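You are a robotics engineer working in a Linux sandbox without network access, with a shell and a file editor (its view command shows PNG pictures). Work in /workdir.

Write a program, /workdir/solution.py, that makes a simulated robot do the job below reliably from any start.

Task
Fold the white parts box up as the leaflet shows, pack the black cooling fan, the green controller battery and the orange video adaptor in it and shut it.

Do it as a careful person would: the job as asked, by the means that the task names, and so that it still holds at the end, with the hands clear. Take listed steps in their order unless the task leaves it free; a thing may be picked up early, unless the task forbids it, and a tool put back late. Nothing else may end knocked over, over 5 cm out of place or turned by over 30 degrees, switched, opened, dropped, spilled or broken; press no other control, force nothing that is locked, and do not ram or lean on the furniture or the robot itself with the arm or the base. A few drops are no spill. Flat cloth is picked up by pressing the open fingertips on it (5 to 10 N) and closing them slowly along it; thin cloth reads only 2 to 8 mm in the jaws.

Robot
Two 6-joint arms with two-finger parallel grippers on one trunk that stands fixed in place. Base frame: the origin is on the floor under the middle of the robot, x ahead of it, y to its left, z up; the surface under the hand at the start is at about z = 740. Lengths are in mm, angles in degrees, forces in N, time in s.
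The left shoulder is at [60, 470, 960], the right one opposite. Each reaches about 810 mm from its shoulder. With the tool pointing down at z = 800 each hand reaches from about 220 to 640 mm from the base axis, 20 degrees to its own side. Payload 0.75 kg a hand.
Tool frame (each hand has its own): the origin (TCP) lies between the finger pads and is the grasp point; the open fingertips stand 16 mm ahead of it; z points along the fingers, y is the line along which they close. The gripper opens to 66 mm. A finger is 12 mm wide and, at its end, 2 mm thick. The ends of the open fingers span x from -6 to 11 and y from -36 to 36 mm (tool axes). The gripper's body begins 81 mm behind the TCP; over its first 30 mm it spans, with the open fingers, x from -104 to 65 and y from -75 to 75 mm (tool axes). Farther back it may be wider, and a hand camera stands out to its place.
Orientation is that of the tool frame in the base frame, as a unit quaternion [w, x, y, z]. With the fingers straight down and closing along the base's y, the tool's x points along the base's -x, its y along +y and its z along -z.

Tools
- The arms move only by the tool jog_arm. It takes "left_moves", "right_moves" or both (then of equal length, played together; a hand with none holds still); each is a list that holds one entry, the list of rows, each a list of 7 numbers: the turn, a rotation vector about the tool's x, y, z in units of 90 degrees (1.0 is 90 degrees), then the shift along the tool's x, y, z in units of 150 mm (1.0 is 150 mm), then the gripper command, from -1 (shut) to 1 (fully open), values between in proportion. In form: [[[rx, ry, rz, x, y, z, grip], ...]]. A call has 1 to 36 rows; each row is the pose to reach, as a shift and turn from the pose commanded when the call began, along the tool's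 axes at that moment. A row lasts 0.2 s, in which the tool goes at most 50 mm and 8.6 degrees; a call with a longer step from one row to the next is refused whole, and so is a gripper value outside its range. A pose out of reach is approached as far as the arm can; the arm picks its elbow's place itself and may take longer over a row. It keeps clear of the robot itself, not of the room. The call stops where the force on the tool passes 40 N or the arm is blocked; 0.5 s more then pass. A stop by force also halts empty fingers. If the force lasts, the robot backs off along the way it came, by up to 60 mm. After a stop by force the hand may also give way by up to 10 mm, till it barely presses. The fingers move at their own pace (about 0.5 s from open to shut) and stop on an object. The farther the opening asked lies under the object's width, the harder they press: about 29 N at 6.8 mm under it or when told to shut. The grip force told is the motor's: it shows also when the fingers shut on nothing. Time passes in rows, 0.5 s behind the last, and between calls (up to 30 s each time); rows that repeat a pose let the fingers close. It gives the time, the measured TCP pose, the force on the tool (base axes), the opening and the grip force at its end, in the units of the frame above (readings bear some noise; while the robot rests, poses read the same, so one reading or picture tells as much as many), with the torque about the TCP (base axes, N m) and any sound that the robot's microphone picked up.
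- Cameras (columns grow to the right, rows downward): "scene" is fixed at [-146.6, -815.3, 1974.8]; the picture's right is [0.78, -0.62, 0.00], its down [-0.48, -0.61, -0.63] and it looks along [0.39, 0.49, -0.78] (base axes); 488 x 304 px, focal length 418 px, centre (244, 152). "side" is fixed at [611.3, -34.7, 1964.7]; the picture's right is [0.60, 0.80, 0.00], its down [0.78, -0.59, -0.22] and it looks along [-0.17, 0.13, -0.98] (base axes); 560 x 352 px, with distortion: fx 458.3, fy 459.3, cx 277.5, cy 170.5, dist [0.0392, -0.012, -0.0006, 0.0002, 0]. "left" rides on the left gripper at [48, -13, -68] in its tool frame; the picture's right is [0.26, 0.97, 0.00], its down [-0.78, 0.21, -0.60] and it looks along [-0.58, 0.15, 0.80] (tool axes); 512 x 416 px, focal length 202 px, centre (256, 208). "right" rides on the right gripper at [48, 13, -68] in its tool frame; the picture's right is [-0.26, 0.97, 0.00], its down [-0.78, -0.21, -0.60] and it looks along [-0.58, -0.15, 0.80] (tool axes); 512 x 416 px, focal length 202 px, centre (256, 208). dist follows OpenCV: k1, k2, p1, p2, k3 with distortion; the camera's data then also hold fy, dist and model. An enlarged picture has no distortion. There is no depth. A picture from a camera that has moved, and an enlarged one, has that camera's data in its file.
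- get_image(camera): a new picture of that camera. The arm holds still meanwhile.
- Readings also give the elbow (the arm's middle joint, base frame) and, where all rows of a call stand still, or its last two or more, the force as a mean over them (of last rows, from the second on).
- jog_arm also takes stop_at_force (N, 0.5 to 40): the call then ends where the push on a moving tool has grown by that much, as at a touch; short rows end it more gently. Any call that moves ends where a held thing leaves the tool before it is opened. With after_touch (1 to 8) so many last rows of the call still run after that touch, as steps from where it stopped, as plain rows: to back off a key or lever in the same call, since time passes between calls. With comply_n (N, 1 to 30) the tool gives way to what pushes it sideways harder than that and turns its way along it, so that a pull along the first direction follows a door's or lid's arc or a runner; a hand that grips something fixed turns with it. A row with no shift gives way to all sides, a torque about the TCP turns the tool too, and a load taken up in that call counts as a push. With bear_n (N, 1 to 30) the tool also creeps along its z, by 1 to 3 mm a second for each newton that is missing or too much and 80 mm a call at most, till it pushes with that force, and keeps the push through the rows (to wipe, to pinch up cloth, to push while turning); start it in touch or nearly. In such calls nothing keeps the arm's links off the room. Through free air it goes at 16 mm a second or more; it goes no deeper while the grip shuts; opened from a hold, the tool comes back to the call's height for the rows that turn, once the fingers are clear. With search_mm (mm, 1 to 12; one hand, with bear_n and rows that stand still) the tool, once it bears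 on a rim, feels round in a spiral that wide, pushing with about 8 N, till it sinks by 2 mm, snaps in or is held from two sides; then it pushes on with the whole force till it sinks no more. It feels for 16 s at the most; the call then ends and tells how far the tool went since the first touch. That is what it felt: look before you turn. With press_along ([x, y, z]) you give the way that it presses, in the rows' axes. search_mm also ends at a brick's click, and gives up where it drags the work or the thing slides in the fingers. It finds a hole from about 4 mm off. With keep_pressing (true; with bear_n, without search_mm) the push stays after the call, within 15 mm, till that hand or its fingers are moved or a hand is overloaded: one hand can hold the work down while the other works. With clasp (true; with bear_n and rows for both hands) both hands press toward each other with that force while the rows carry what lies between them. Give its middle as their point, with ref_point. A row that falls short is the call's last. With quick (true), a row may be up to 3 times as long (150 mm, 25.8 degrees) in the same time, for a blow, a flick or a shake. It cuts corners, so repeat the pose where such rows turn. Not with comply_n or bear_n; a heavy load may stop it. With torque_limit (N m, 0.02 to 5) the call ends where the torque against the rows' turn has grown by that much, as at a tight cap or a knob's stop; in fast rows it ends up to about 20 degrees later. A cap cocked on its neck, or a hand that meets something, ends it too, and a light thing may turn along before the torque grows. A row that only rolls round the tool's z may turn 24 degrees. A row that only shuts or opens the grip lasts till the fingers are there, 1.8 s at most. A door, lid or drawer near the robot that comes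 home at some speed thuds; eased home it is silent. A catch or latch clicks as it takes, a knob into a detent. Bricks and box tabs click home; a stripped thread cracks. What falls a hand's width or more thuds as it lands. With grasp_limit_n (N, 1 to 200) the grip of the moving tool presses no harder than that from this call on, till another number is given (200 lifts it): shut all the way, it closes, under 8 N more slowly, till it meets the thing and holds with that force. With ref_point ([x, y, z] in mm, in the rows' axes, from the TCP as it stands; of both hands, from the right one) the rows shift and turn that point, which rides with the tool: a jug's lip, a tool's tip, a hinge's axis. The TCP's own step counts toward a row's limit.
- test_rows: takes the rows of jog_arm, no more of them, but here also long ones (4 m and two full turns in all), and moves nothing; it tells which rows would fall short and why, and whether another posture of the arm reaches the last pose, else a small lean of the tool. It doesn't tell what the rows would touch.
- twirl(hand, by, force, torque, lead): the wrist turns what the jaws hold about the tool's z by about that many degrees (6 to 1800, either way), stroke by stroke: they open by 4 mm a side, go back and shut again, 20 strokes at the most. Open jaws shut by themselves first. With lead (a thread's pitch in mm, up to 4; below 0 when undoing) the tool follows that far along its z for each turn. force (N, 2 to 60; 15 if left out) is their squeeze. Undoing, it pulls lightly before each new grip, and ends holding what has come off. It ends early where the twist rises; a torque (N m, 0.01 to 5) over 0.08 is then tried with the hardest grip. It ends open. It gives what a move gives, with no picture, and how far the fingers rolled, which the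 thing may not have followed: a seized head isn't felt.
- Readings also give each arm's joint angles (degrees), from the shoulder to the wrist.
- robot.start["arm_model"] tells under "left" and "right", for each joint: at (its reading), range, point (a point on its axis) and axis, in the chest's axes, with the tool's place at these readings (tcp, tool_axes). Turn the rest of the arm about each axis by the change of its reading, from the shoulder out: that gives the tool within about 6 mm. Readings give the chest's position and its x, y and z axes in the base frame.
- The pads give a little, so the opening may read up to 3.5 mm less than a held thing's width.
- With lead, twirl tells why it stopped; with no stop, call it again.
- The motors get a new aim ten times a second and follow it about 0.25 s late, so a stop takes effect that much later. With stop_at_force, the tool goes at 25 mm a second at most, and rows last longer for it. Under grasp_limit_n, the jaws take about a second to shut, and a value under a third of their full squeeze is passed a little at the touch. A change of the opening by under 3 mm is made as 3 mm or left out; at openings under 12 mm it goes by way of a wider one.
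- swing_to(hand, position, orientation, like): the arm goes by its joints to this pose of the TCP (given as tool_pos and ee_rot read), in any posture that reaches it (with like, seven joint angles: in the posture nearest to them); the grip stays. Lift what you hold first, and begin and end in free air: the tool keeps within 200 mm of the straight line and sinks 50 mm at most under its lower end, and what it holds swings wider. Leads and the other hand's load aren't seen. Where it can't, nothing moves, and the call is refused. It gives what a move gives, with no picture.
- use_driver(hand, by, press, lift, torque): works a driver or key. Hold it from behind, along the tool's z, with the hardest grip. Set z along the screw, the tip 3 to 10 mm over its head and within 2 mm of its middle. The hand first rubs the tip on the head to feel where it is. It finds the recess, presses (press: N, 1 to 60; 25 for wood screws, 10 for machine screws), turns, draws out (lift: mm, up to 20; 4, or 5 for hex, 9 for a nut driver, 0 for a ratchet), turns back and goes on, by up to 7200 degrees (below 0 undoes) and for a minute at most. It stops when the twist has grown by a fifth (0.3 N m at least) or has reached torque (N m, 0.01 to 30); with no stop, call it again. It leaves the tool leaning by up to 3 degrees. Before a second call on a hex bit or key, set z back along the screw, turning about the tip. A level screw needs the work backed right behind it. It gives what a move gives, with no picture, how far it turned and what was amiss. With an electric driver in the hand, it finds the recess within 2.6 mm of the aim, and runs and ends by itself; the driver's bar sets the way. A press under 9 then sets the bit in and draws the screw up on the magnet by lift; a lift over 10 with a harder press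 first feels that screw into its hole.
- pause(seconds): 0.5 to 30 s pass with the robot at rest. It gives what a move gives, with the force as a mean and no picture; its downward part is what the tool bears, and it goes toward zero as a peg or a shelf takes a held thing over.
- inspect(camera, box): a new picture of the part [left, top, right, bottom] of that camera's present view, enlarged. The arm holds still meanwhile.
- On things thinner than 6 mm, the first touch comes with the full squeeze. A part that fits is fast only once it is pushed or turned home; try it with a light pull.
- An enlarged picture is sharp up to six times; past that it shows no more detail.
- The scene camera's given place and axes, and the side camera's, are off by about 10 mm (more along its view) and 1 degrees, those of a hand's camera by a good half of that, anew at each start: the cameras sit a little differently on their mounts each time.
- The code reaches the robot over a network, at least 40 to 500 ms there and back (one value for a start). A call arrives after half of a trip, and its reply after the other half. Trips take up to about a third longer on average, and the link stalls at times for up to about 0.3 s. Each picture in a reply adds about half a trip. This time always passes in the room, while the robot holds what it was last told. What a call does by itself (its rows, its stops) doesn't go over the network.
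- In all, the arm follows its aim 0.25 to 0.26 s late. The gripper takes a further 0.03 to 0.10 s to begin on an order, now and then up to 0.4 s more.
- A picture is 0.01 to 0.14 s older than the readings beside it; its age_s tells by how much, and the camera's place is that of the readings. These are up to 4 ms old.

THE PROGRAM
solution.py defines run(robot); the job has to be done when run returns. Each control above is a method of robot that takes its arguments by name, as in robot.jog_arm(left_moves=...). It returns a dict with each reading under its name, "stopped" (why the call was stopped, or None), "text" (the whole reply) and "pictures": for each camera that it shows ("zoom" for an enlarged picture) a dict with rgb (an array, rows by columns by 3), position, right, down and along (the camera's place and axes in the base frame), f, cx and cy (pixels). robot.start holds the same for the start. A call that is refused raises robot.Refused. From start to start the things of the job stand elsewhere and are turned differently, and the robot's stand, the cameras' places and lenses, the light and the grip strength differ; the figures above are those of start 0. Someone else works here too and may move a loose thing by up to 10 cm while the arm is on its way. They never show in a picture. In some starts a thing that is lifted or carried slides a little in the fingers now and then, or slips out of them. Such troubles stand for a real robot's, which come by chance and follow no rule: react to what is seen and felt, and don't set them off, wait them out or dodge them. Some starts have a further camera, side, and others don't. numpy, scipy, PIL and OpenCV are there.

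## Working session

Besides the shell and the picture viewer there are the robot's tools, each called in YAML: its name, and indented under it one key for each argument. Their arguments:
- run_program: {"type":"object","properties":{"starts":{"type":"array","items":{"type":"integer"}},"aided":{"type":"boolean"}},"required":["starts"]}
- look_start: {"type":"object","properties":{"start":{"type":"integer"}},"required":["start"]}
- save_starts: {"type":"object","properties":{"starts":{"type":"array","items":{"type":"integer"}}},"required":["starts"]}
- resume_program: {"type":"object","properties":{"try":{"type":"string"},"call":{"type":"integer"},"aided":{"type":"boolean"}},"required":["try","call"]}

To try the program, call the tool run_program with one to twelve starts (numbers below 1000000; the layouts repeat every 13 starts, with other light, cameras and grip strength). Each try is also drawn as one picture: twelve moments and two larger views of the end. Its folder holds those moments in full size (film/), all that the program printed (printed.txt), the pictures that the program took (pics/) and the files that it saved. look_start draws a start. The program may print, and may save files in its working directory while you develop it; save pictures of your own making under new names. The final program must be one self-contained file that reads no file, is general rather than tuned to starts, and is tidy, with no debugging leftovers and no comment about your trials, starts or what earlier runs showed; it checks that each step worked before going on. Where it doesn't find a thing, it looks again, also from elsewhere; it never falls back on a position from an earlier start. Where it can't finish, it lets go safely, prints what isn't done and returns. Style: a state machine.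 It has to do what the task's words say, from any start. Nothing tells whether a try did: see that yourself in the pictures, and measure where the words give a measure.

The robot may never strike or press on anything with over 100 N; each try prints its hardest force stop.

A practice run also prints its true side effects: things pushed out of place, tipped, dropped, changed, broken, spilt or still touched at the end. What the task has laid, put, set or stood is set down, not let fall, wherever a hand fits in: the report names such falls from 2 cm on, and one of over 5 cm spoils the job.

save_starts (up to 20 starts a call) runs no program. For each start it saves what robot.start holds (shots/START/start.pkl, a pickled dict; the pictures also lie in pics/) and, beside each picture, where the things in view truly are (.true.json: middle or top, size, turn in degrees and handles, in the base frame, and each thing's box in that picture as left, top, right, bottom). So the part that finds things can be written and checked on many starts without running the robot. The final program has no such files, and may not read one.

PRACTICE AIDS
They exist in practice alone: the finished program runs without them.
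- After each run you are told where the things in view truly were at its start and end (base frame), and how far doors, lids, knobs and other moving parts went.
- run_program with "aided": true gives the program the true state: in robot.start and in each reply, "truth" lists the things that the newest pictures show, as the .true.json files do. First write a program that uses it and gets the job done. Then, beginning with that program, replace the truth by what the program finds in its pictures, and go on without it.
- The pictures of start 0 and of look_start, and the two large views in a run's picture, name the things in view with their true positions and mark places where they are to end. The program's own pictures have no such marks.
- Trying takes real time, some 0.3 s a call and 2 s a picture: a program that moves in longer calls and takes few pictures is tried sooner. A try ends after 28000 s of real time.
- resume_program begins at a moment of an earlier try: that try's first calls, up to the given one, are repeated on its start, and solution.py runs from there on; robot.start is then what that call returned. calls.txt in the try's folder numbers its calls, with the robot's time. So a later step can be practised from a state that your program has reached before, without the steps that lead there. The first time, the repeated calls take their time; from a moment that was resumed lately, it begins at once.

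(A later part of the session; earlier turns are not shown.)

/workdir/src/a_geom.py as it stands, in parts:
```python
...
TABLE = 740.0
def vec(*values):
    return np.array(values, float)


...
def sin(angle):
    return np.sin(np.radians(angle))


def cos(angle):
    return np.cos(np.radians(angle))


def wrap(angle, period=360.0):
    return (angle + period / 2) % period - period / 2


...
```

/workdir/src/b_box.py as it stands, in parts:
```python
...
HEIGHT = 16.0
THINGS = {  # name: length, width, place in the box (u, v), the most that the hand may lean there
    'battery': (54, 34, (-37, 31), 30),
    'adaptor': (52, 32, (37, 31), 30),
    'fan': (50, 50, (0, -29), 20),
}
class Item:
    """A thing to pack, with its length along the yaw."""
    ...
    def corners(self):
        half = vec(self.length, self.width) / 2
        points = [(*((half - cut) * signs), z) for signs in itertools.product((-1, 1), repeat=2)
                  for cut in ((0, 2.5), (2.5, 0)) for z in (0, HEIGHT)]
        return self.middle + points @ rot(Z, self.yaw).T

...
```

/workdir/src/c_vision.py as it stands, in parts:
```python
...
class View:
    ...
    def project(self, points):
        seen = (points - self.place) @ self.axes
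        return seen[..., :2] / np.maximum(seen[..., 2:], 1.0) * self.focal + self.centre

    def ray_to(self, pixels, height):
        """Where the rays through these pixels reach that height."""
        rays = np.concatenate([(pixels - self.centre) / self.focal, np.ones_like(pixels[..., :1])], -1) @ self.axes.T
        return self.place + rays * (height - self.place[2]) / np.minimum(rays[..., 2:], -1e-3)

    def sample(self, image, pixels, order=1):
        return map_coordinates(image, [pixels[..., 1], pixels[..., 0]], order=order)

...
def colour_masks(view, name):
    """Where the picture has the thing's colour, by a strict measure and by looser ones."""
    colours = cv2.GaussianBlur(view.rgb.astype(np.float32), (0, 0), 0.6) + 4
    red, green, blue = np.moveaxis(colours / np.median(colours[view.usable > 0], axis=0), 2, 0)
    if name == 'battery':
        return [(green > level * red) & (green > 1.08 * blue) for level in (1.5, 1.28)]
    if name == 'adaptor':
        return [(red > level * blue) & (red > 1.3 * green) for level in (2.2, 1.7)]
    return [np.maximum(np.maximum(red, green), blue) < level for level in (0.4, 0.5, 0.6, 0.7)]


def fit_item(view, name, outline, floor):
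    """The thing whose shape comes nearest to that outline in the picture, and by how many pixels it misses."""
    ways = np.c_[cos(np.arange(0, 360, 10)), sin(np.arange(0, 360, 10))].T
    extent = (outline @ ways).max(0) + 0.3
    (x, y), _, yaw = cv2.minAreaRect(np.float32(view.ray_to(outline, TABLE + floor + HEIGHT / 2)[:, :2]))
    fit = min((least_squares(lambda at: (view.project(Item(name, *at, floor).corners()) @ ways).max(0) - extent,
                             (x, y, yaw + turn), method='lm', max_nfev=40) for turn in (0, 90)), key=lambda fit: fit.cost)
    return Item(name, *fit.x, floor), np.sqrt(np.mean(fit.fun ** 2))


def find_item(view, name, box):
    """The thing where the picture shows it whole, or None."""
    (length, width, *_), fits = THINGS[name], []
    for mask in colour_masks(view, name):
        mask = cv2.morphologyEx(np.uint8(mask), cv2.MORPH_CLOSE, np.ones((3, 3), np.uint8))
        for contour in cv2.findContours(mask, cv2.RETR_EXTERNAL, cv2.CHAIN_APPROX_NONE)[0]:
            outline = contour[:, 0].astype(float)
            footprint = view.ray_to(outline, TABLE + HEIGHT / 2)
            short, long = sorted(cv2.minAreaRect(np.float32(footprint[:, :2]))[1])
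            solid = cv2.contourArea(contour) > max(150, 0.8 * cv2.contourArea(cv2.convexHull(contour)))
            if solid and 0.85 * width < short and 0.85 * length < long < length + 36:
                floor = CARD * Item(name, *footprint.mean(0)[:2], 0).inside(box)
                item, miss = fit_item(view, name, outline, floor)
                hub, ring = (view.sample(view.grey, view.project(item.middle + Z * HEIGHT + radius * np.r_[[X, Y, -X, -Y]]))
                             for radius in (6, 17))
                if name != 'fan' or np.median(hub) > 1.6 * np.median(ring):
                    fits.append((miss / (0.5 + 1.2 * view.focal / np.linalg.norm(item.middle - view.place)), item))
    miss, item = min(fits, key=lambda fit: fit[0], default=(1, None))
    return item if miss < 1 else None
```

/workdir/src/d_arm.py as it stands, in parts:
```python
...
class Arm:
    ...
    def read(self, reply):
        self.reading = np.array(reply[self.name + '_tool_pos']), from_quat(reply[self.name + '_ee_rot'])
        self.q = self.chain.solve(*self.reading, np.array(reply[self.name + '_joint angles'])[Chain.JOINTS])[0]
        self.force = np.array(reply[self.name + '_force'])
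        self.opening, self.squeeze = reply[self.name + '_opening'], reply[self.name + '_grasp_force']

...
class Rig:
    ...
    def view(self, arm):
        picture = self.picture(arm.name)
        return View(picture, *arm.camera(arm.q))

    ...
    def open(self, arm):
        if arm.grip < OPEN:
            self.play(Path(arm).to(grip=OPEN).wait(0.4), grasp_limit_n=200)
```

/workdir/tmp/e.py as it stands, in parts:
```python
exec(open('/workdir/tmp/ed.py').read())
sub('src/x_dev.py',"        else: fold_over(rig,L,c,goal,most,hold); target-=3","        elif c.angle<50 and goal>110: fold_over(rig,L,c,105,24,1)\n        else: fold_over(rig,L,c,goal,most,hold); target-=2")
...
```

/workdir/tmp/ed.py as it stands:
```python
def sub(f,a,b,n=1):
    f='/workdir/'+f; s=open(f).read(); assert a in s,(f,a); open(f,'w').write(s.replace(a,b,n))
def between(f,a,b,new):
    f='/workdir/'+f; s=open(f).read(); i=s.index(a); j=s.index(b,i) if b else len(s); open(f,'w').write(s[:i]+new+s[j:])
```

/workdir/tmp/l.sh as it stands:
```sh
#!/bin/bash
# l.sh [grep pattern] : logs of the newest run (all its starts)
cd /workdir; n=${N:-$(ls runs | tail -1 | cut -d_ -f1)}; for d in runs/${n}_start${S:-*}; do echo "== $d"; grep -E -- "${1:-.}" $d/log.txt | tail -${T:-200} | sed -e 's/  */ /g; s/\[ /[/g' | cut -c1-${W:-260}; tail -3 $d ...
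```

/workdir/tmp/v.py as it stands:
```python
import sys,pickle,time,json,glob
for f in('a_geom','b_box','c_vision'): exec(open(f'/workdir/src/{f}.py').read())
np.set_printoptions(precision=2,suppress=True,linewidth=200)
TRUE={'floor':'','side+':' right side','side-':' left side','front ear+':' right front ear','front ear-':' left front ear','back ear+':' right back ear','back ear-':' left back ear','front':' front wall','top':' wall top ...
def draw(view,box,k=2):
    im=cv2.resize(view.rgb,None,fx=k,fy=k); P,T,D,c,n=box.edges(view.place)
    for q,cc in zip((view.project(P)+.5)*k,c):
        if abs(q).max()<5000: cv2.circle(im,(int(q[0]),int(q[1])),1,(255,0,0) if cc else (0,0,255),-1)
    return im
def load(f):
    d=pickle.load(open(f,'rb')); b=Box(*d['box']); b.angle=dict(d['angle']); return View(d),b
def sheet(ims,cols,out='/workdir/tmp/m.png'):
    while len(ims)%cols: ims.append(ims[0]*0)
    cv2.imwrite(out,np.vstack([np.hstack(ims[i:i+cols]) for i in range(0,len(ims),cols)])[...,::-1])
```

View /workdir/tmp/m.png

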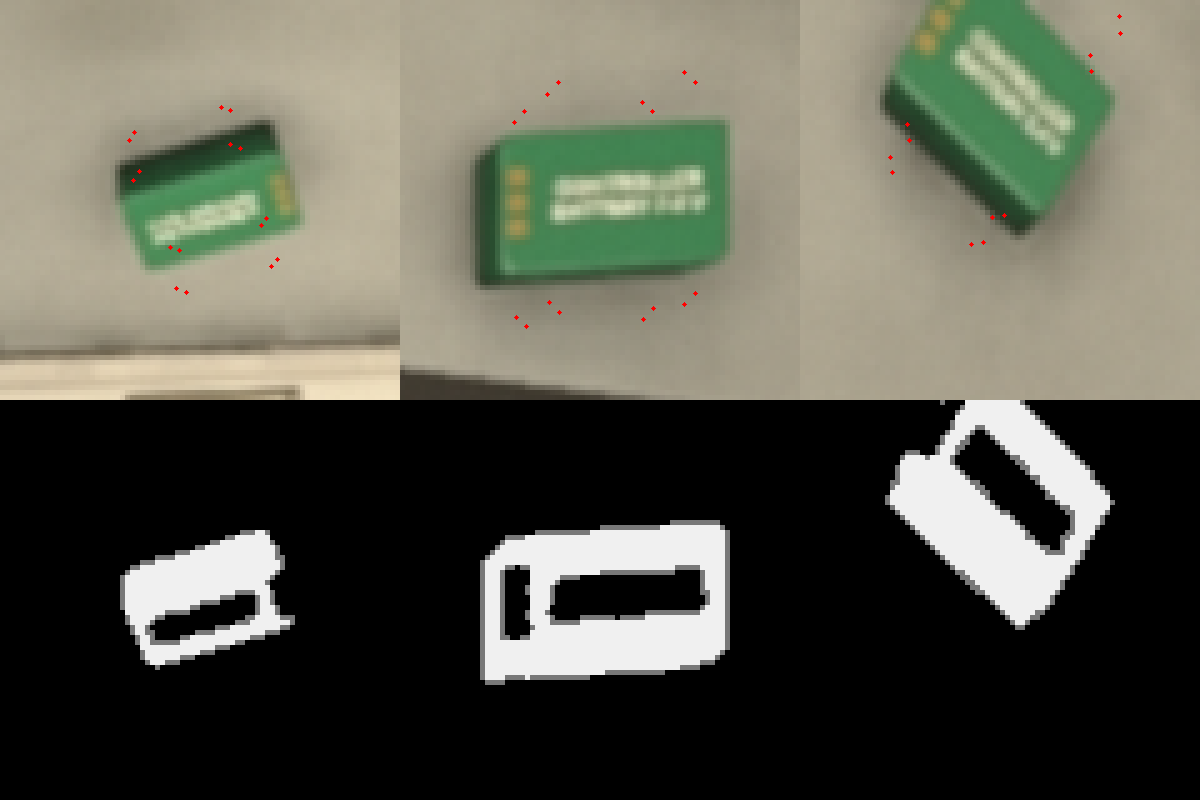

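```bash
cd /workdir; python3 - <<'E'
exec(open('tmp/ed.py').read())
between('src/c_vision.py','def fit_item(','def find_item(','''def fit_item(view, name, outline, floor):
    """The thing whose shape comes nearest to that outline in the picture, and by how many pixels it misses. Blur
    makes the outline a little wider or narrower all round."""
    def misfit(place):
        beyond = (view.project(Item(name, *place, floor).corners()) @ ways).max(0) - (outline @ ways).max(0) - 0.5
        return beyond - 0.7 * beyond.mean()

    ways = np.c_[cos(np.arange(0, 360, 10)), sin(np.arange(0, 360, 10))].T
    (x, y), _, yaw = cv2.minAreaRect(np.float32(view.ray_to(outline, TABLE + floor + HEIGHT / 2)[:, :2]))
    fit = min((least_squares(misfit, (x, y, yaw + turn), method='lm', max_nfev=40) for turn in (0, 90)), key=lambda fit: fit.cost)
    return Item(name, *fit.x, floor), np.sqrt(np.mean(fit.fun ** 2))


''')
sub('src/c_vision.py',"for level in (1.5, 1.28)]","for level in (1.5, 1.28, 1.15)]")
sub('src/c_vision.py',"(green > 1.08 * blue)","(green > 1.04 * blue)")
E
cat > tmp/t13.py <<'E'
exec(open('/workdir/tmp/v.py').read())
NAMES={'fan':'black cooling fan','battery':'green controller battery','adaptor':'orange video adaptor'}
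rows={n:[] for n in THINGS}
for f in sorted(glob.glob('/workdir/runs/'+(sys.argv[1] if len(sys.argv)>1 else '083')+'_*/v*.pkl')):
    d=pickle.load(open(f,'rb'))
    if 'items' not in d: continue
    v,b=load(f)
    for n in THINGS:
        t=d['items'][n]
        if not t: continue
        c=vec(*t['centre']); p=v.project(c); 
        vis=30<p[0]<482 and 30<p[1]<386 and np.linalg.norm(c-v.place)<480
        clear=vis and (n=='fan' or v.sample(v.usable,v.project(c+np.array([[x,y,0] for x in(-40,0,40) for y in (-40,0,40) if x or y])),0).min()>0)
        it=find_item(v,n,b)
        e=None if it is None else (np.linalg.norm(it.middle[:2]-c[:2]),wrap(it.yaw-t['yaw'],it.symmetry))
        if (clear and it is None) or (e and (e[0]>14 or abs(e[1])>6)): print(f[14:],n,p.round(),e)
        if clear: rows[n].append(it is not None)
print({n:(sum(r),len(r)) for n,r in rows.items()})
E
python3 tmp/t13.py
```

```text
083_start0/v0073.pkl fan [381. 234.] None
083_start4/v0065.pkl fan [309. 184.] None
083_start4/v0069.pkl fan [200. 244.] None
083_start4/v0073.pkl fan [435. 236.] None
083_start4/v0103.pkl fan [389. 162.] None
083_start4/v0105.pkl fan [358. 212.] None
083_start4/v0109.pkl fan [145. 220.] None
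083_start4/v0115.pkl fan [361. 163.] None
083_start4/v0137.pkl fan [393. 157.] None
{'battery': (17, 17), 'adaptor': (26, 26), 'fan': (34, 43)}
```

```bash
cd /workdir; N=083 S=1 T=400 W=200 tmp/l.sh | cut -c1-190 | grep -v STATE | head -190
```

```text
== runs/083_start1
144s misfit [0.9 1.7 1.4 0.8 1.1 1.3 0.3 1.3 1.2 0.7 0.9 0.8 0.8 0.9 1. 1.2 0.9 1.2 1.6 0.7] [0.3 0.1 -0.2 0.4 -1. -1.3 -0.1 -1.7 -0.6 0. -0. -0. 1.4 0.1 1.4 -0.3 0.1 0. ] [0.9 0.9 -0.1 -4.5
144s shift [1.6 -5.5 -0.4]
154s items #60 battery 3/0 adaptor 4/0 fan 3/-0
161s items #64
163s items #66
169s items #68 battery 1/-1 adaptor 3/1 fan 1/-0
174s #69 --- carry adaptor right lean 40 skew 0 lift 26 to [360. -280.]: [445, 85, 741] 8 
179s #71 taken: [445, 85, 741] 8 | r e[-1.3 0.1 -2.9] F[16 7 -8] w31.1 g19.4
181s #72 carried: [445, 85, 741] 8 | r e[-0.6 -0.7 -0.9] F[7 2 -8] w31.1 g19.3
183s #73 down: [445, 85, 741] 8 | r e[1.2 -0. 1.6] F[-6 -2 11] w31.1 g19.2
187s items #75 battery 5/-6 fan 4/-1
191s items #77 adaptor 6/0 fan 3/-0
191s #77 --- slide right push [0. -176. 1.7] to [437.1 150.3 7.6]: [445, 85, 741] 8 
206s see #82 s28 n291 0.88 d[-0.3 1.6] -0.4 
206s #82 --- slide right push [0. -176. 3.2] to [428.9 181.3 8.2]: [435, 135, 742] 9 
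222s see #87 s28 n306 0.94 d[1.1 1.3] -0.5 
230s see #90 s0 n176 0.94 d[-0.1 0.4] -0.4 
230s #90 --- side- left 1 at 0: [421, 171, 742] 8 
237s level -0.9 -1.4 gap 0.2
243s #95 closed: [420, 171, 741] 8 | l e[0.5 2.1 0.2] F[3 -3 14] w59.4 g8.0
247s planned [58. 41.7 54. ] inside 15.8
247s A inside 7.1 z 7.0 tilt 42.5
247s #96 cranked: [425, 178, 741] 8 side-=20 | l e[6.2 11. -5.5] F[-4 2 3] w26.3 g0.0
251s #97 released: [425, 176, 742] 7 | l e[0.8 -0.8 0.3] F[0 0 -6] w65.7 g0.0
255s see #99 s28 n355 0.92 d[1.1 0.4] 0.1 side-=20+0 
260s see #101 s0 n174 0.93 d[-0.1 0.2] 0.1 
260s #101 --- side- left 1 at 20: [425, 176, 742] 7 
264s #103 nudged: [429, 176, 742] 8 | l e[-1. -0.4 -0.9] F[-6 6 3] w65.7 g0.4
264s A inside 23.3 z 4.9 tilt -0.1
272s #106 closed: [428, 176, 741] 8 | l e[0.4 0.8 -0.2] F[1 -1 23] w63.7 g8.5
280s planned [85.7 42. 49.2] inside 24.2
280s A inside -1.0 z 4.8 tilt 43.2
280s #107 cranked: [451, 185, 741] 9 side-=61 | l e[2.7 5.7 -2. ] F[-1 -1 7] w38.5 g6.1
284s #108 released: [450, 185, 742] 8 side-=38 | l e[-0.2 -1. 1.2] F[0 0 -6] w65.7 g0.0
287s see #110 s28 n361 0.92 d[-0.4 0.6] 0.1 side-=38-1 
291s see #112 s0 n204 0.93 d[0.3 0.2] -0.0 
291s #112 --- side- left 1 at 37: [450, 185, 742] 8 
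295s #114 nudged: [452, 185, 742] 8 | l e[-1.7 -1.9 -1.2] F[-7 6 2] w61.6 g0.0
295s A inside 27.4 z 4.5 tilt 0.2
302s planned 105 inside 27.0 w 29.9
302s #117 folded: [451, 185, 741] 8 side-=104 | l e[-1.3 -0.2 0.7] F[-12 3 16] w29.5 g0.1
302s A inside 26.8 z 2.3 tilt 24.8
307s #119 released: [454, 186, 741] 8 side-=57 | l e[-0.2 -0.6 -0. ] F[0 0 -5] w66.1 g0.1
311s see #121 s28 n279 0.85 d[0.8 0.7] 0.2 side-=57-0 
316s see #123 s0 n255 0.95 d[1.1 0. ] -0.0 
316s #123 --- side- left 1 at 57: [454, 186, 741] 8 
320s #125 nudged: [457, 187, 741] 9 | l e[-1.1 -0.8 -1.1] F[-7 7 3] w66.1 g0.0
320s A inside 44.0 z 4.6 tilt 0.2
328s planned 146 inside 43.1 w 25.1
328s #128 folded: [501, 199, 742] 10 side-=94 | l e[2.9 4.7 1.7] F[-11 6 3] w23.9 g1.2
328s A inside 1.7 z 5.4 tilt 42.6
334s #130 released: [501, 199, 742] 9 side-=63 | l e[0.9 -0.3 -1.1] F[1 -1 -6] w65.5 g0.1
337s see #132 s28 n91 0.28 d[-43.2 -4.6] -0.6 side-=63-20 front ear-=0+5 back ear-=0+4 REJECTED
337s see #132 s130 n263 0.88 d[0.8 0.1] -0.0 side-=63-1 front ear-=0+5 
337s #132 --- slide left pinch [-98.1 0. 23. ] to [420. 195. 15.]: [501, 199, 742] 9 
356s see #138 s28 n306 0.83 d[0.8 0.3] -0.3 front ear-=0+4 
360s see #140 s0 n214 0.81 d[0.9 0.9] -0.4 
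360s #140 --- side- left -1 at 62: [415, 198, 742] 16 
363s #142 nudged: [415, 198, 742] 16 | l e[-1.4 -0.8 -1.3] F[-6 6 2] w65.7 g0.2
363s A inside 48.9 z 4.5 tilt 0.0
372s planned 147 inside 45.0 w 25.6
372s #145 folded: [427, 207, 741] 17 side-=134 | l e[0.9 5.4 -0.6] F[-9 2 8] w24.7 g1.0
372s A inside 36.2 z 3.5 tilt 42.9
378s #147 released: [430, 207, 742] 17 side-=77 | l e[-0.2 -0.2 0.2] F[-1 0 -6] w65.9 g0.0
382s see #149 s28 n421 0.89 d[1.8 0.9] -0.4 side-=77-1 front ear-=-1+5 
387s see #151 s0 n176 0.97 d[2. 0.3] -0.4 
387s #151 --- side+ left 1 at 0: [430, 207, 742] 17 
394s level -1.4 -1.4 gap 0.2
400s #156 closed: [432, 208, 741] 17 | l e[2.4 0.8 0.2] F[8 -2 9] w55.4 g8.8
404s planned [56. 41.8 51.3] inside 11.8
404s A inside 5.3 z 3.0 tilt 40.7
404s #157 cranked: [430, 207, 741] 17 side+=2 | l e[-16.3 -4. -17.6] F[-1 2 7] w0.0 g8.2
408s #158 released: [424, 206, 741] 17 | l e[0.2 -0.2 -1.1] F[1 0 -6] w66.1 g0.1
413s see #160 s28 n390 0.91 d[2.7 0.9] 0.0 side+=2-3 front ear-=-1+5 
419s see #162 s0 n178 0.98 d[2. -1.] 0.1 
419s #162 --- side+ left 1 at 0: [424, 206, 741] 17 
426s level -1.2 -1.6 gap 0.3
432s #168 closed: [425, 206, 741] 17 | l e[-2.5 -0.5 -0. ] F[6 -5 12] w62.8 g9.0
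437s planned [62. 42. 55.6] inside 19.2
437s A inside 13.2 z 3.6 tilt 41.0
437s #169 cranked: [422, 205, 741] 17 | l e[-17.2 -5. -16.9] F[0 1 6] w4.5 g0.1
441s #170 released: [417, 204, 742] 17 | l e[-0. -0.2 0.3] F[2 -1 -6] w65.7 g0.1
445s see #172 s28 n406 0.91 d[1.8 0.1] 0.0 side+=3-1 front ear-=-1+4 
450s see #174 s0 n180 0.98 d[2.3 0.7] 0.1 
450s #174 --- side+ left 1 at 1: [417, 204, 742] 17 
457s level -1.4 -1.4 gap 0.2
463s #179 closed: [417, 204, 741] 18 side+=4 | l e[4.4 3.3 0.6] F[8 -2 10] w45.2 g8.9
467s planned [47.4 41.8 44.7] inside 1.7
467s A inside -3.4 z 3.3 tilt 42.2
467s #180 cranked: [409, 202, 741] 17 side+=46 | l e[-6. -2.1 -1.2] F[-1 4 21] w41.6 g9.0
 !! #181 left hand out of reach, approached as far as the arm can: row 1 (row 1: the arm can't take that pose from this posture; F[1.3 -1.3 0.5] [1.1 0.2 0.6]
470s MISHAP a pose was out of reach
482s see #188 s28 n270 0.92 d[1.9 1.4] -0.2 side+=20-1 front ear-=-1+4 
488s see #190 s0 n177 0.98 d[1.8 0.8] 0.0 
488s #190 --- side+ left 1 at 19: [408, 202, 741] 17 side+=20
492s #192 nudged: [404, 202, 742] 17 | l e[0.8 0.9 -0.7] F[13 -6 -6] w65.5 g0.1
492s A inside 21.5 z 5.3 tilt -0.2
500s #195 closed: [404, 201, 741] 17 | l e[-0.1 0. -0.1] F[-8 4 16] w64.1 g7.9
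508s planned [85.2 42. 49.6] inside 24.4
508s A inside 1.9 z 3.7 tilt 41.1
508s #196 cranked: [386, 201, 741] 15 side+=128 | l e[-16.5 -1. -15.3] F[0 1 6] w2.3 g16.0
512s #197 released: [380, 201, 741] 14 side+=71 | l e[-0.2 0.6 1.8] F[1 -1 -6] w65.5 g0.1
516s see #199 s28 n245 0.74 d[1.6 -0. ] 0.2 side+=71-27 front ear-=-1+4 WRONG
521s see #201 s0 n238 0.90 d[1.3 -0.3] 0.1 
521s #201 --- side+ left 1 at 71: [380, 201, 741] 14 
525s #203 nudged: [377, 200, 742] 14 | l e[0.8 0.2 -0.1] F[10 -7 -5] w57.1 g0.2
525s A inside 43.3 z 5.7 tilt 0.0
533s planned 146 inside 45.0 w 26.1
533s #206 folded: [369, 200, 741] 14 side+=138 front ear+=-8 back ear+=-8 | l e[-1.7 0.8 -0.6] F[7 -1 15] w25.2 g2.3
533s A inside 37.0 z 3.3 tilt 42.7
539s #208 released: [365, 201, 741] 14 side+=81 | l e[0.4 2.1 0.2] F[0 0 -7] w65.5 g0.1
544s see #210 s28 n517 0.95 d[1.3 -0.2] 0.2 side+=81-1 
551s see #212 s0 n282 0.89 d[0.9 0.3] 0.0 
551s #212 --- back ear+ left 1 at 0: [365, 201, 741] 14 
561s #214 swept: [365, 202, 741] 14 side+=79 back ear+=137 | l e[-3.5 2.9 -2.1] F[-4 3 20] w50.0 g0.4
568s #216 released: [364, 201, 742] 14 side+=65 back ear+=78 | l e[-0.9 0.4 -0.2] F[-1 1 -7] w36.2 g0.1
575s see #219 s28 n283 0.61 d[1.4 -0. ] 0.1 side+=65+15 back ear+=78+22 WRONG
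580s see #221 s0 n351 0.87 d[0.9 0.3] 0.1 
580s #221 --- back ear+ left 1 at 78: [364, 201, 742] 14 
587s #222 swept: [363, 200, 741] 14 side+=76 back ear+=134 | l e[-4.2 1.7 -1.9] F[-8 4 21] w50.6 g0.7
593s #224 released: [366, 198, 742] 14 side+=70 back ear+=78 | l e[0.7 0.7 0.2] F[1 0 -6] w28.6 g0.0
600s see #227 s28 n357 0.89 d[0.4 1.7] 0.1 back ear+=78-1 
606s see #229 s0 n334 0.88 d[1.1 0.2] -0.1 
606s #229 --- back ear- left -1 at -1: [366, 198, 742] 14 
615s #231 swept: [365, 199, 741] 15 back ear-=135 | l e[-0.2 2.4 -1.2] F[-5 5 18] w50.6 g0.1
623s #233 released: [363, 197, 742] 14 side-=66 back ear-=77 | l e[1.4 0.5 -1.3] F[-1 0 -6] w35.6 g0.1
627s see #236 s28 n343 0.81 d[2.9 1.5] 0.5 side-=66+4 back ear-=77-1 
630s see #238 s0 n293 0.78 d[1.4 -1.2] 0.5 
630s #238 --- back ear- left -1 at 76: [363, 197, 742] 14 
637s #239 swept: [365, 196, 741] 15 side-=72 back ear-=134 | l e[1.2 3.4 -1.3] F[-3 5 18] w50.9 g0.0
642s #241 released: [361, 192, 742] 15 side-=67 back ear-=78 | l e[2. -0.1 0.1] F[0 0 -6] w27.5 g0.1
646s see #244 s28 n390 0.90 d[0.9 0.4] -0.2 back ear-=78-0 
646s #244 --- slide left pinch [95.1 0. 24.3] to [360. 225. -5.]: [361, 192, 742] 15 
665s see #250 s28 n332 0.67 d[1.3 0.9] -0.8 side+=81-10 WRONG
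670s see #252 s0 n193 0.84 d[1.2 0.6] -0.5 
670s #252 --- front ear+ left 1 at 0: [364, 227, 741] -4 side+=81
680s #254 swept: [364, 227, 741] -4 side+=85 front ear+=126 | l e[-4.7 -0.1 -1.2] F[5 -5 10] w42.7 g0.0
687s #256 released: [364, 230, 742] -4 side+=76 front ear+=72 | l e[-0.8 1.8 -0.9] F[1 -1 -6] w35.3 g0.1
694s see #259 s28 n385 0.79 d[1.6 1.6] -0.8 front ear+=72-0 
698s see #261 s0 n319 0.87 d[-0. 0.6] -0.5 
698s #261 --- front ear- left 1 at -1: [364, 230, 742] -4 
707s #263 swept: [425, 222, 742] -21 side-=92 front ear-=17 | l e[-5.3 -2.2 -1.2] F[3 -8 10] w44.1 g1.3
714s #265 released: [429, 223, 742] -23 side-=77 | l e[-1.4 -1.7 -1.7] F[0 -1 -5] w36.4 g0.1
720s see #268 s28 n41 0.08 d[-88. -19.5] 24.6 side-=77-10 front ear-=17-27 REJECTED
720s see #268 s130 n390 0.68 d[2.2 1.8] 0.5 side-=77-8 front ear-=17-16 WRONG
727s see #270 s0 n323 0.87 d[1.2 1.2] 0.2 
727s #270 --- front ear- left 1 at 17: [429, 223, 742] -23 
735s #271 swept: [427, 223, 741] -23 side-=81 front ear-=130 | l e[0.2 0.5 -1. ] F[7 -8 8] w43.6 g0.4
742s #273 released: [426, 227, 742] -23 side-=70 front ear-=73 | l e[-2.1 -1. 1.4] F[0 0 -7] w34.4 g0.1
752s see #276 s28 n343 0.85 d[1. 0.5] -0.4 front ear-=73-0 
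758s see #278 s0 n251 0.82 d[2.1 1.2] -0.7 
758s #278 --- inner left -1 at 1: [426, 227, 742] -23 
765s level -1.3 -1.1 gap -0.0
767s #283 drawn: [427, 229, 742] -23 | l e[0.1 3.1 0.1] F[-7 10 11] w46.8 g3.4
767s A inside 5.7 z 1.9 tilt -3.7
774s #284 closed: [427, 229, 742] -23 | l e[-0.6 1.4 -0.1] F[-4 5 15] w42.8 g8.6
778s planned [46.6 42. 42.5] inside 1.1
778s A inside -0.1 z 3.5 tilt 43.0
778s #285 cranked: [427, 231, 742] -24 top=5 inner=42 | l e[-0.9 1.4 -0.9] F[6 -6 20] w40.1 g8.8
782s #286 released: [426, 233, 742] -24 inner=18 | l e[-0.1 0.2 1.1] F[0 -1 -6] w66.1 g0.1
786s see #288 s28 n420 0.83 d[1.8 0.5] -0.1 inner=18+0 
792s see #290 s0 n243 0.82 d[0.4 1.3] 0.3 
792s #290 --- inner left -1 at 18: [426, 233, 742] -24 
795s #292 nudged: [428, 238, 742] -24 | l e[-2.3 1.6 -2.5] F[7 -8 -5] w43.9 g0.1
795s A inside 4.0 z 3.5 tilt -0.3
804s #295 closed: [428, 238, 742] -24 | l e[-1.2 1.3 0. ] F[2 -3 24] w42.7 g5.3
811s planned [63.8 42. 41.5] inside 4.3
811s A inside 1.1 z 3.5 tilt 43.0
811s #296 cranked: [428, 240, 741] -24 inner=58 | l e[-1.7 0.8 -1.1] F[4 -5 20] w38.9 g6.3
814s #297 released: [426, 243, 742] -25 inner=30 | l e[0.2 0.8 -0.9] F[0 -1 -6] w66.1 g0.0
817s see #299 s28 n329 0.87 d[1.9 0.9] 0.3 inner=30+0 
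820s see #301 s0 n231 0.79 d[1.9 1.3] 0.1 
820s #301 --- inner left -1 at 31: [426, 243, 742] -25 
824s #303 nudged: [428, 246, 742] -25 | l e[-1.2 -0.2 -1.9] F[8 -11 -6] w39.8 g0.4
824s A inside 4.7 z 4.0 tilt -0.2
832s #306 closed: [428, 246, 742] -25 | l e[-0.1 0.3 -0.1] F[-3 2 25] w38.9 g6.5
840s planned [78.5 42. 36.4] inside 5.2
840s A inside 2.3 z 3.6 tilt 42.9
840s #307 cranked: [428, 248, 742] -25 top=3 inner=73 | l e[-1.3 1.1 -0.7] F[1 -5 20] w34.4 g5.5
843s #308 released: [426, 251, 742] -25 inner=40 | l e[0.3 0.3 -0.8] F[1 -1 -6] w66.1 g0.1
847s see #310 s28 n410 0.80 d[2.3 1. ] -0.3 inner=40+1 
852s see #312 s0 n270 0.83 d[2.1 0.6] -0.3 
852s #312 --- inner left -1 at 41: [426, 251, 742] -25 
856s #314 nudged: [429, 255, 742] -25 | l e[-0.9 1. -0.6] F[8 -9 -6] w34.0 g0.2
856s A inside 3.5 z 5.2 tilt -0.0
864s planned 105 inside 3.5 w 7.5
864s #317 folded: [428, 256, 741] -25 top=6 inner=102 | l e[-1.1 2.1 -0.4] F[4 -6 24] w4.7 g0.0
864s A inside 3.4 z 2.2 tilt 24.7
869s #319 released: [429, 263, 742] -25 inner=57 | l e[1.3 -0.7 0.9] F[1 -1 -7] w66.1 g0.2
```

```bash
cd /workdir; N=083 S=1 T=400 W=200 tmp/l.sh | cut -c1-170 | grep -v -E 'STATE|s0 n' | sed -n '170,260p'; N=083 S=0 T=600 W=170 tmp/l.sh  | grep -A200 -- '--- raise' | grep -v -E 'STATE|s0 n' | head -40
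```

```text
871s see #321 s28 n484 0.83 d[2.2 -0.2] -0.2 inner=57+1 
874s #323 --- inner left -1 at 58: [429, 263, 742] -25 
878s #325 nudged: [430, 266, 742] -25 | l e[-0.4 -0.3 -0. ] F[8 -9 -6] w66.1 g0.0
878s A inside 45.6 z 5.8 tilt -0.0
886s planned 146 inside 44.6 w 25.9
886s #328 folded: [432, 273, 743] -25 t1 top=24 inner=115 | l e[-3.5 -1.1 -1.4] F[-9 2 13] w23.6 g0.3
886s A inside 34.9 z 3.0 tilt 42.9
892s #330 released: [429, 276, 742] -26 front=5 top=10 inner=66 | l e[0.6 0. -0.5] F[0 0 -6] w66.1 g0.0
895s see #332 s28 n468 0.75 d[1.4 1.5] -0.2 inner=76+1 
898s #334 --- front left -1 at 3: [429, 276, 742] -26 
907s level -1.2 -1.2 gap 0.1
913s #341 closed: [429, 275, 741] -26 | l e[-0.9 3.5 -0.1] F[0 1 19] w64.6 g9.1
920s planned [58.8 42. 58.1] inside 14.9
920s A inside -1.0 z 4.2 tilt 42.6
920s #342 cranked: [436, 293, 741] -26 side+=73 front=46 top=14 inner=76 | l e[3. 7.2 -2.6] F[-7 1 9] w48.6 g8.3
924s #343 released: [435, 294, 742] -26 front=21 top=10 inner=66 | l e[1.9 0.9 0.4] F[1 0 -6] w65.9 g0.0
927s see #345 s28 n437 0.76 d[2.1 0.6] 0.2 front=21-14 inner=76+13 WRONG
931s #347 --- front left -1 at 21: [435, 294, 742] -26 
935s #349 nudged: [437, 298, 742] -26 | l e[-0.4 0.4 0.3] F[8 -7 -6] w66.1 g0.1
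935s A inside 19.3 z 6.1 tilt 0.0
944s #352 closed: [437, 298, 741] -26 | l e[-0.9 1.3 -0.1] F[-2 1 23] w65.5 g8.0
953s planned [78.7 42. 54.3] inside 19.9
953s A inside -0.1 z 4.4 tilt 42.9
953s #353 cranked: [445, 319, 741] -25 front ear+=79 front ear-=78 front=62 top=12 | l e[1.8 6.2 -2.4] F[-7 -2 9] w44.6 g5.7
957s #354 released: [443, 320, 742] -25 front ear+=72 front ear-=73 front=35 top=10 | l e[0.3 -0.9 0.5] F[0 -1 -7] w66.1 g0.2
961s see #356 s28 n467 0.85 d[2.1 0.9] -0.3 front=35-5 inner=76+5 
966s #358 --- front left -1 at 30: [443, 320, 742] -25 
970s #360 nudged: [445, 322, 741] -25 | l e[-1.3 -0.4 0. ] F[9 -6 -6] w66.1 g0.1
970s A inside 26.8 z 5.9 tilt -0.1
978s #363 closed: [445, 322, 741] -25 front ear+=80 front ear-=79 front=65 | l e[4.2 11.3 -0.3] F[0 4 26] w42.5 g5.1
987s planned [75.8 42. 40.9] inside 4.6
987s A inside 2.1 z 4.0 tilt 42.2
987s #364 cranked: [454, 352, 742] -24 side+=65 side-=64 front ear+=138 front ear-=137 back ear-=76 front=104 top=12 inner=54 | l e[2.8 14.2 -7.1] F[-6 0 4] w19.4 g5.2
991s #365 released: [453, 353, 742] -24 front ear+=78 front ear-=77 front=59 top=10 | l e[-0.7 0.1 0.1] F[-1 0 -6] w66.1 g0.1
994s see #367 s28 n297 0.68 d[1.7 0.3] -0.8 side+=65+6 front ear+=78-6 front ear-=77-5 front=59-0 inner=64-3 
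997s #369 --- inner left -1 at 61: [453, 353, 742] -24 
1001s #371 nudged: [474, 396, 741] -24 side+=71 side-=71 front ear+=76 front ear-=74 front=47 inner=67 | l e[-0.8 -1.2 -0.5] F[9 -6 -6] w66.1 g0.2
1001s A inside 1.1 z 5.3 tilt 0.1
1010s planned 147 inside 45.0 w 25.5
1010s #374 folded: [492, 437, 742] -24 front=18 top=15 inner=106 | l e[-3.6 0.2 -3.5] F[-8 -1 10] w22.7 g0.1
1010s A inside -47.1 z 0.3 tilt 42.4
1016s #376 released: [492, 439, 742] -24 front=34 top=9 inner=65 | l e[-0.7 1. -0.1] F[0 1 -7] w66.1 g0.1
1021s see #378 s28 n105 0.23 d[2.5 -54.2] -1.0 front=34+25 inner=74+13 REJECTED
1021s see #378 s130 n177 0.46 d[2.7 -31.4] -0.1 front=34+25 inner=74-8 REJECTED
1029s see #380 s28 n71 0.16 d[4.3 -66.7] 2.9 side-=72-6 front=34+25 inner=74+14 REJECTED
1029s see #380 s130 n48 0.09 d[-17.5 -209.2] 4.2 side-=72-6 front=34+25 inner=74-5 REJECTED
1036s see #382 s28 n100 0.26 d[5.6 -57.3] 0.0 side+=71+21 side-=72-31 front ear+=76-8 front ear-=75+21 back ear+=77-16 back ear-=76-25 front=34+40 inner=74+7 REJECTED
1036s see #382 s130 n105 0.27 d[3.5 -44.7] 0.6 side-=72-5 front=34+25 inner=74+18 REJECTED
1050s see #384 s28 n48 0.14 d[5. -61.] -8.6 side+=71+9 side-=72+14 front ear+=76+10 front ear-=75+13 back ear+=77-13 back ear-=76-25 front=34+43 inner=74+9 REJECTED
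1050s see #384 s130 n109 0.46 d[1.8 -0.7] -0.1 side-=72-6 front=34+25 inner=74+0 REJECTED
1061s see #386 s28 n66 0.16 d[8.8 -61.5] 5.4 side+=71-22 side-=72+3 front ear+=76+20 front ear-=75-13 back ear+=77-29 back ear-=76-23 front=34+45 inner=74-14 REJECTED
1061s see #386 s130 n306 0.71 d[3.3 0.9] -0.2 side-=72-4 front=34+25 inner=74-23 WRONG
1072s #388 --- front left -1 at 34: [492, 439, 742] -24 
1076s #390 nudged: [493, 440, 742] -24 | l e[-0.6 -0.5 -0.8] F[-9 2 2] w66.1 g0.1
1076s A inside 26.8 z 5.1 tilt -0.1
1083s planned 93 inside 24.3 w 44.0
1083s #393 folded: [493, 441, 741] -24 side+=73 side-=73 front ear+=105 front ear-=105 front=94 inner=58 | l e[0.5 0.1 -0.1] F[-9 -5 13] w43.4 g0.1
1083s A inside 25.7 z 2.7 tilt 34.8
1089s #395 released: [493, 442, 742] -24 front ear+=78 front ear-=77 front=48 | l e[-0.7 0. -0.6] F[1 0 -6] w66.1 g0.1
1093s see #397 s28 n407 0.75 d[2.7 0.2] -0.0 front=48-3 inner=67+3 
1098s #399 --- inner left -1 at 70: [493, 442, 742] -24 
1102s #401 nudged: [519, 493, 741] -24 side-=77 front ear-=69 front=28 inner=67 | l e[-0.9 -2.1 -1.2] F[-9 1 2] w58.0 g0.0
1102s A inside -9.5 z 4.5 tilt 0.1
1110s planned 148 inside 45.0 w 25.0
1110s #404 folded: [534, 527, 742] -24 front=15 top=15 inner=104 | l e[-3.5 -0.5 -3.3] F[-10 -2 10] w22.7 g0.0
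1110s A inside -49.3 z 0.3 tilt 42.8
1116s #406 released: [533, 528, 742] -24 front=24 top=10 inner=66 | l e[0.1 0.7 -0.7] F[3 0 -5] w66.1 g0.0
1120s see #408 s28 n120 0.24 d[7. -53.2] 0.8 side-=77-5 front ear-=70+7 front=24+21 inner=76+23 REJECTED
1120s see #408 s130 n321 0.69 d[3.7 1.6] -0.0 front ear-=70+6 front=24+21 inner=76-13 WRONG
1120s MISHAP there is no place for the box where it can be worked on
1127s see #410 s28 n542 0.82 d[2. -0.1] 0.1 
1127s MISHAP there is no place for the box where it can be worked on
1136s see #412 s28 n472 0.79 d[3.1 2. ] -0.1 
1136s MISHAP there is no place for the box where it can be worked on
1146s see #414 s28 n336 0.79 d[2.3 1. ] -0.3 
1146s MISHAP there is no place for the box where it can be worked on
1154s see #416 s28 n350 0.78 d[2.6 1.5] -0.2 
1154s MISHAP there is no place for the box where it can be worked on
1163s see #418 s28 n487 0.80 d[2.5 1.4] 0.2 
1163s MISHAP there is no place for the box where it can be worked on
Not done: stopped while folding the front wall up: dev stop
1538s #597 --- raise (-1, 1) -1: [316, 85, 741] 1 
1549s #602 held: [316, 86, 741] 1 | r e[-0.5 1.9 0.3] F[-5 -8 18] w0.0 g22.7
 !! #604 left hand out of reach, approached as far as the arm can: row 3 (row 3: the arm would meet the robot's body; short by 10 F[0.6 -0.8 4.5] [-3.3 -6.7 18.4]
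1552s MISHAP a pose was out of reach
1572s see #615 s28 n441 0.74 d[-1.3 1.5] 0.0 back=0+1 
1572s #615 --- raise (-1, 1) -1: [316, 86, 741] 1 
1585s #620 held: [316, 86, 741] 1 | r e[0.6 1.9 0.1] F[-3 -5 16] w0.0 g22.0
 !! #622 left hand out of reach, approached as far as the arm can: row 3 (row 3: the arm would meet the robot's body; short by 8. F[0.8 -1.4 5. ] [-2.8 -5.4 17.1]
1588s MISHAP a pose was out of reach
1607s see #633 s28 n409 0.75 d[-0.8 0.8] 0.1 back=0+1 
1607s #633 --- raise (-1, 1) -1: [316, 86, 741] 1 
1620s #638 held: [317, 87, 741] 1 | r e[-1.8 1.9 0.2] F[0 -2 17] w0.0 g22.4
 !! #640 left hand out of reach, approached as far as the arm can: row 3 (row 3: the arm would meet the robot's body; short by 8. F[0.8 -0.4 3.2] [0.1 -1.7 17.3]
1623s MISHAP a pose was out of reach
1640s see #651 s28 n384 0.76 d[-1.7 0.6] 0.2 back=0+1 
1640s #651 --- raise (-1, 1) -1: [317, 87, 741] 1 
1652s #656 held: [318, 89, 741] 1 | r e[-0.4 1.2 0.2] F[-4 -9 17] w0.0 g22.6
 !! #658 left hand out of reach, approached as far as the arm can: row 3 (row 3: the arm would meet the robot's body; short by 7. F[0.9 0.2 4.3] [-4.6 -8.7 17.9]
1654s MISHAP a pose was out of reach
1672s see #669 s28 n428 0.81 d[-1.5 1. ] 0.2 back=0+0 flap=45+8 
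1672s #669 --- raise (-1, 1) -1: [318, 89, 742] 1 
1685s #674 held: [319, 90, 741] 1 | r e[-2.1 2.2 0.2] F[-4 -7 17] w0.0 g22.9
 !! #676 left hand out of reach, approached as far as the arm can: row 3 (row 3: the arm would meet the robot's body; short by 6. F[-0.1 -1. 4.2] [-3.9 -5.9 16.8]
1688s MISHAP a pose was out of reach
1704s see #687 s28 n432 0.81 d[-2.1 -0.1] 0.2 back=0+1 wing-=81-6 flap=45+10 WRONG
Not done: stopped while folding the back wall up: raising the back wall did not work in 5 tries
```

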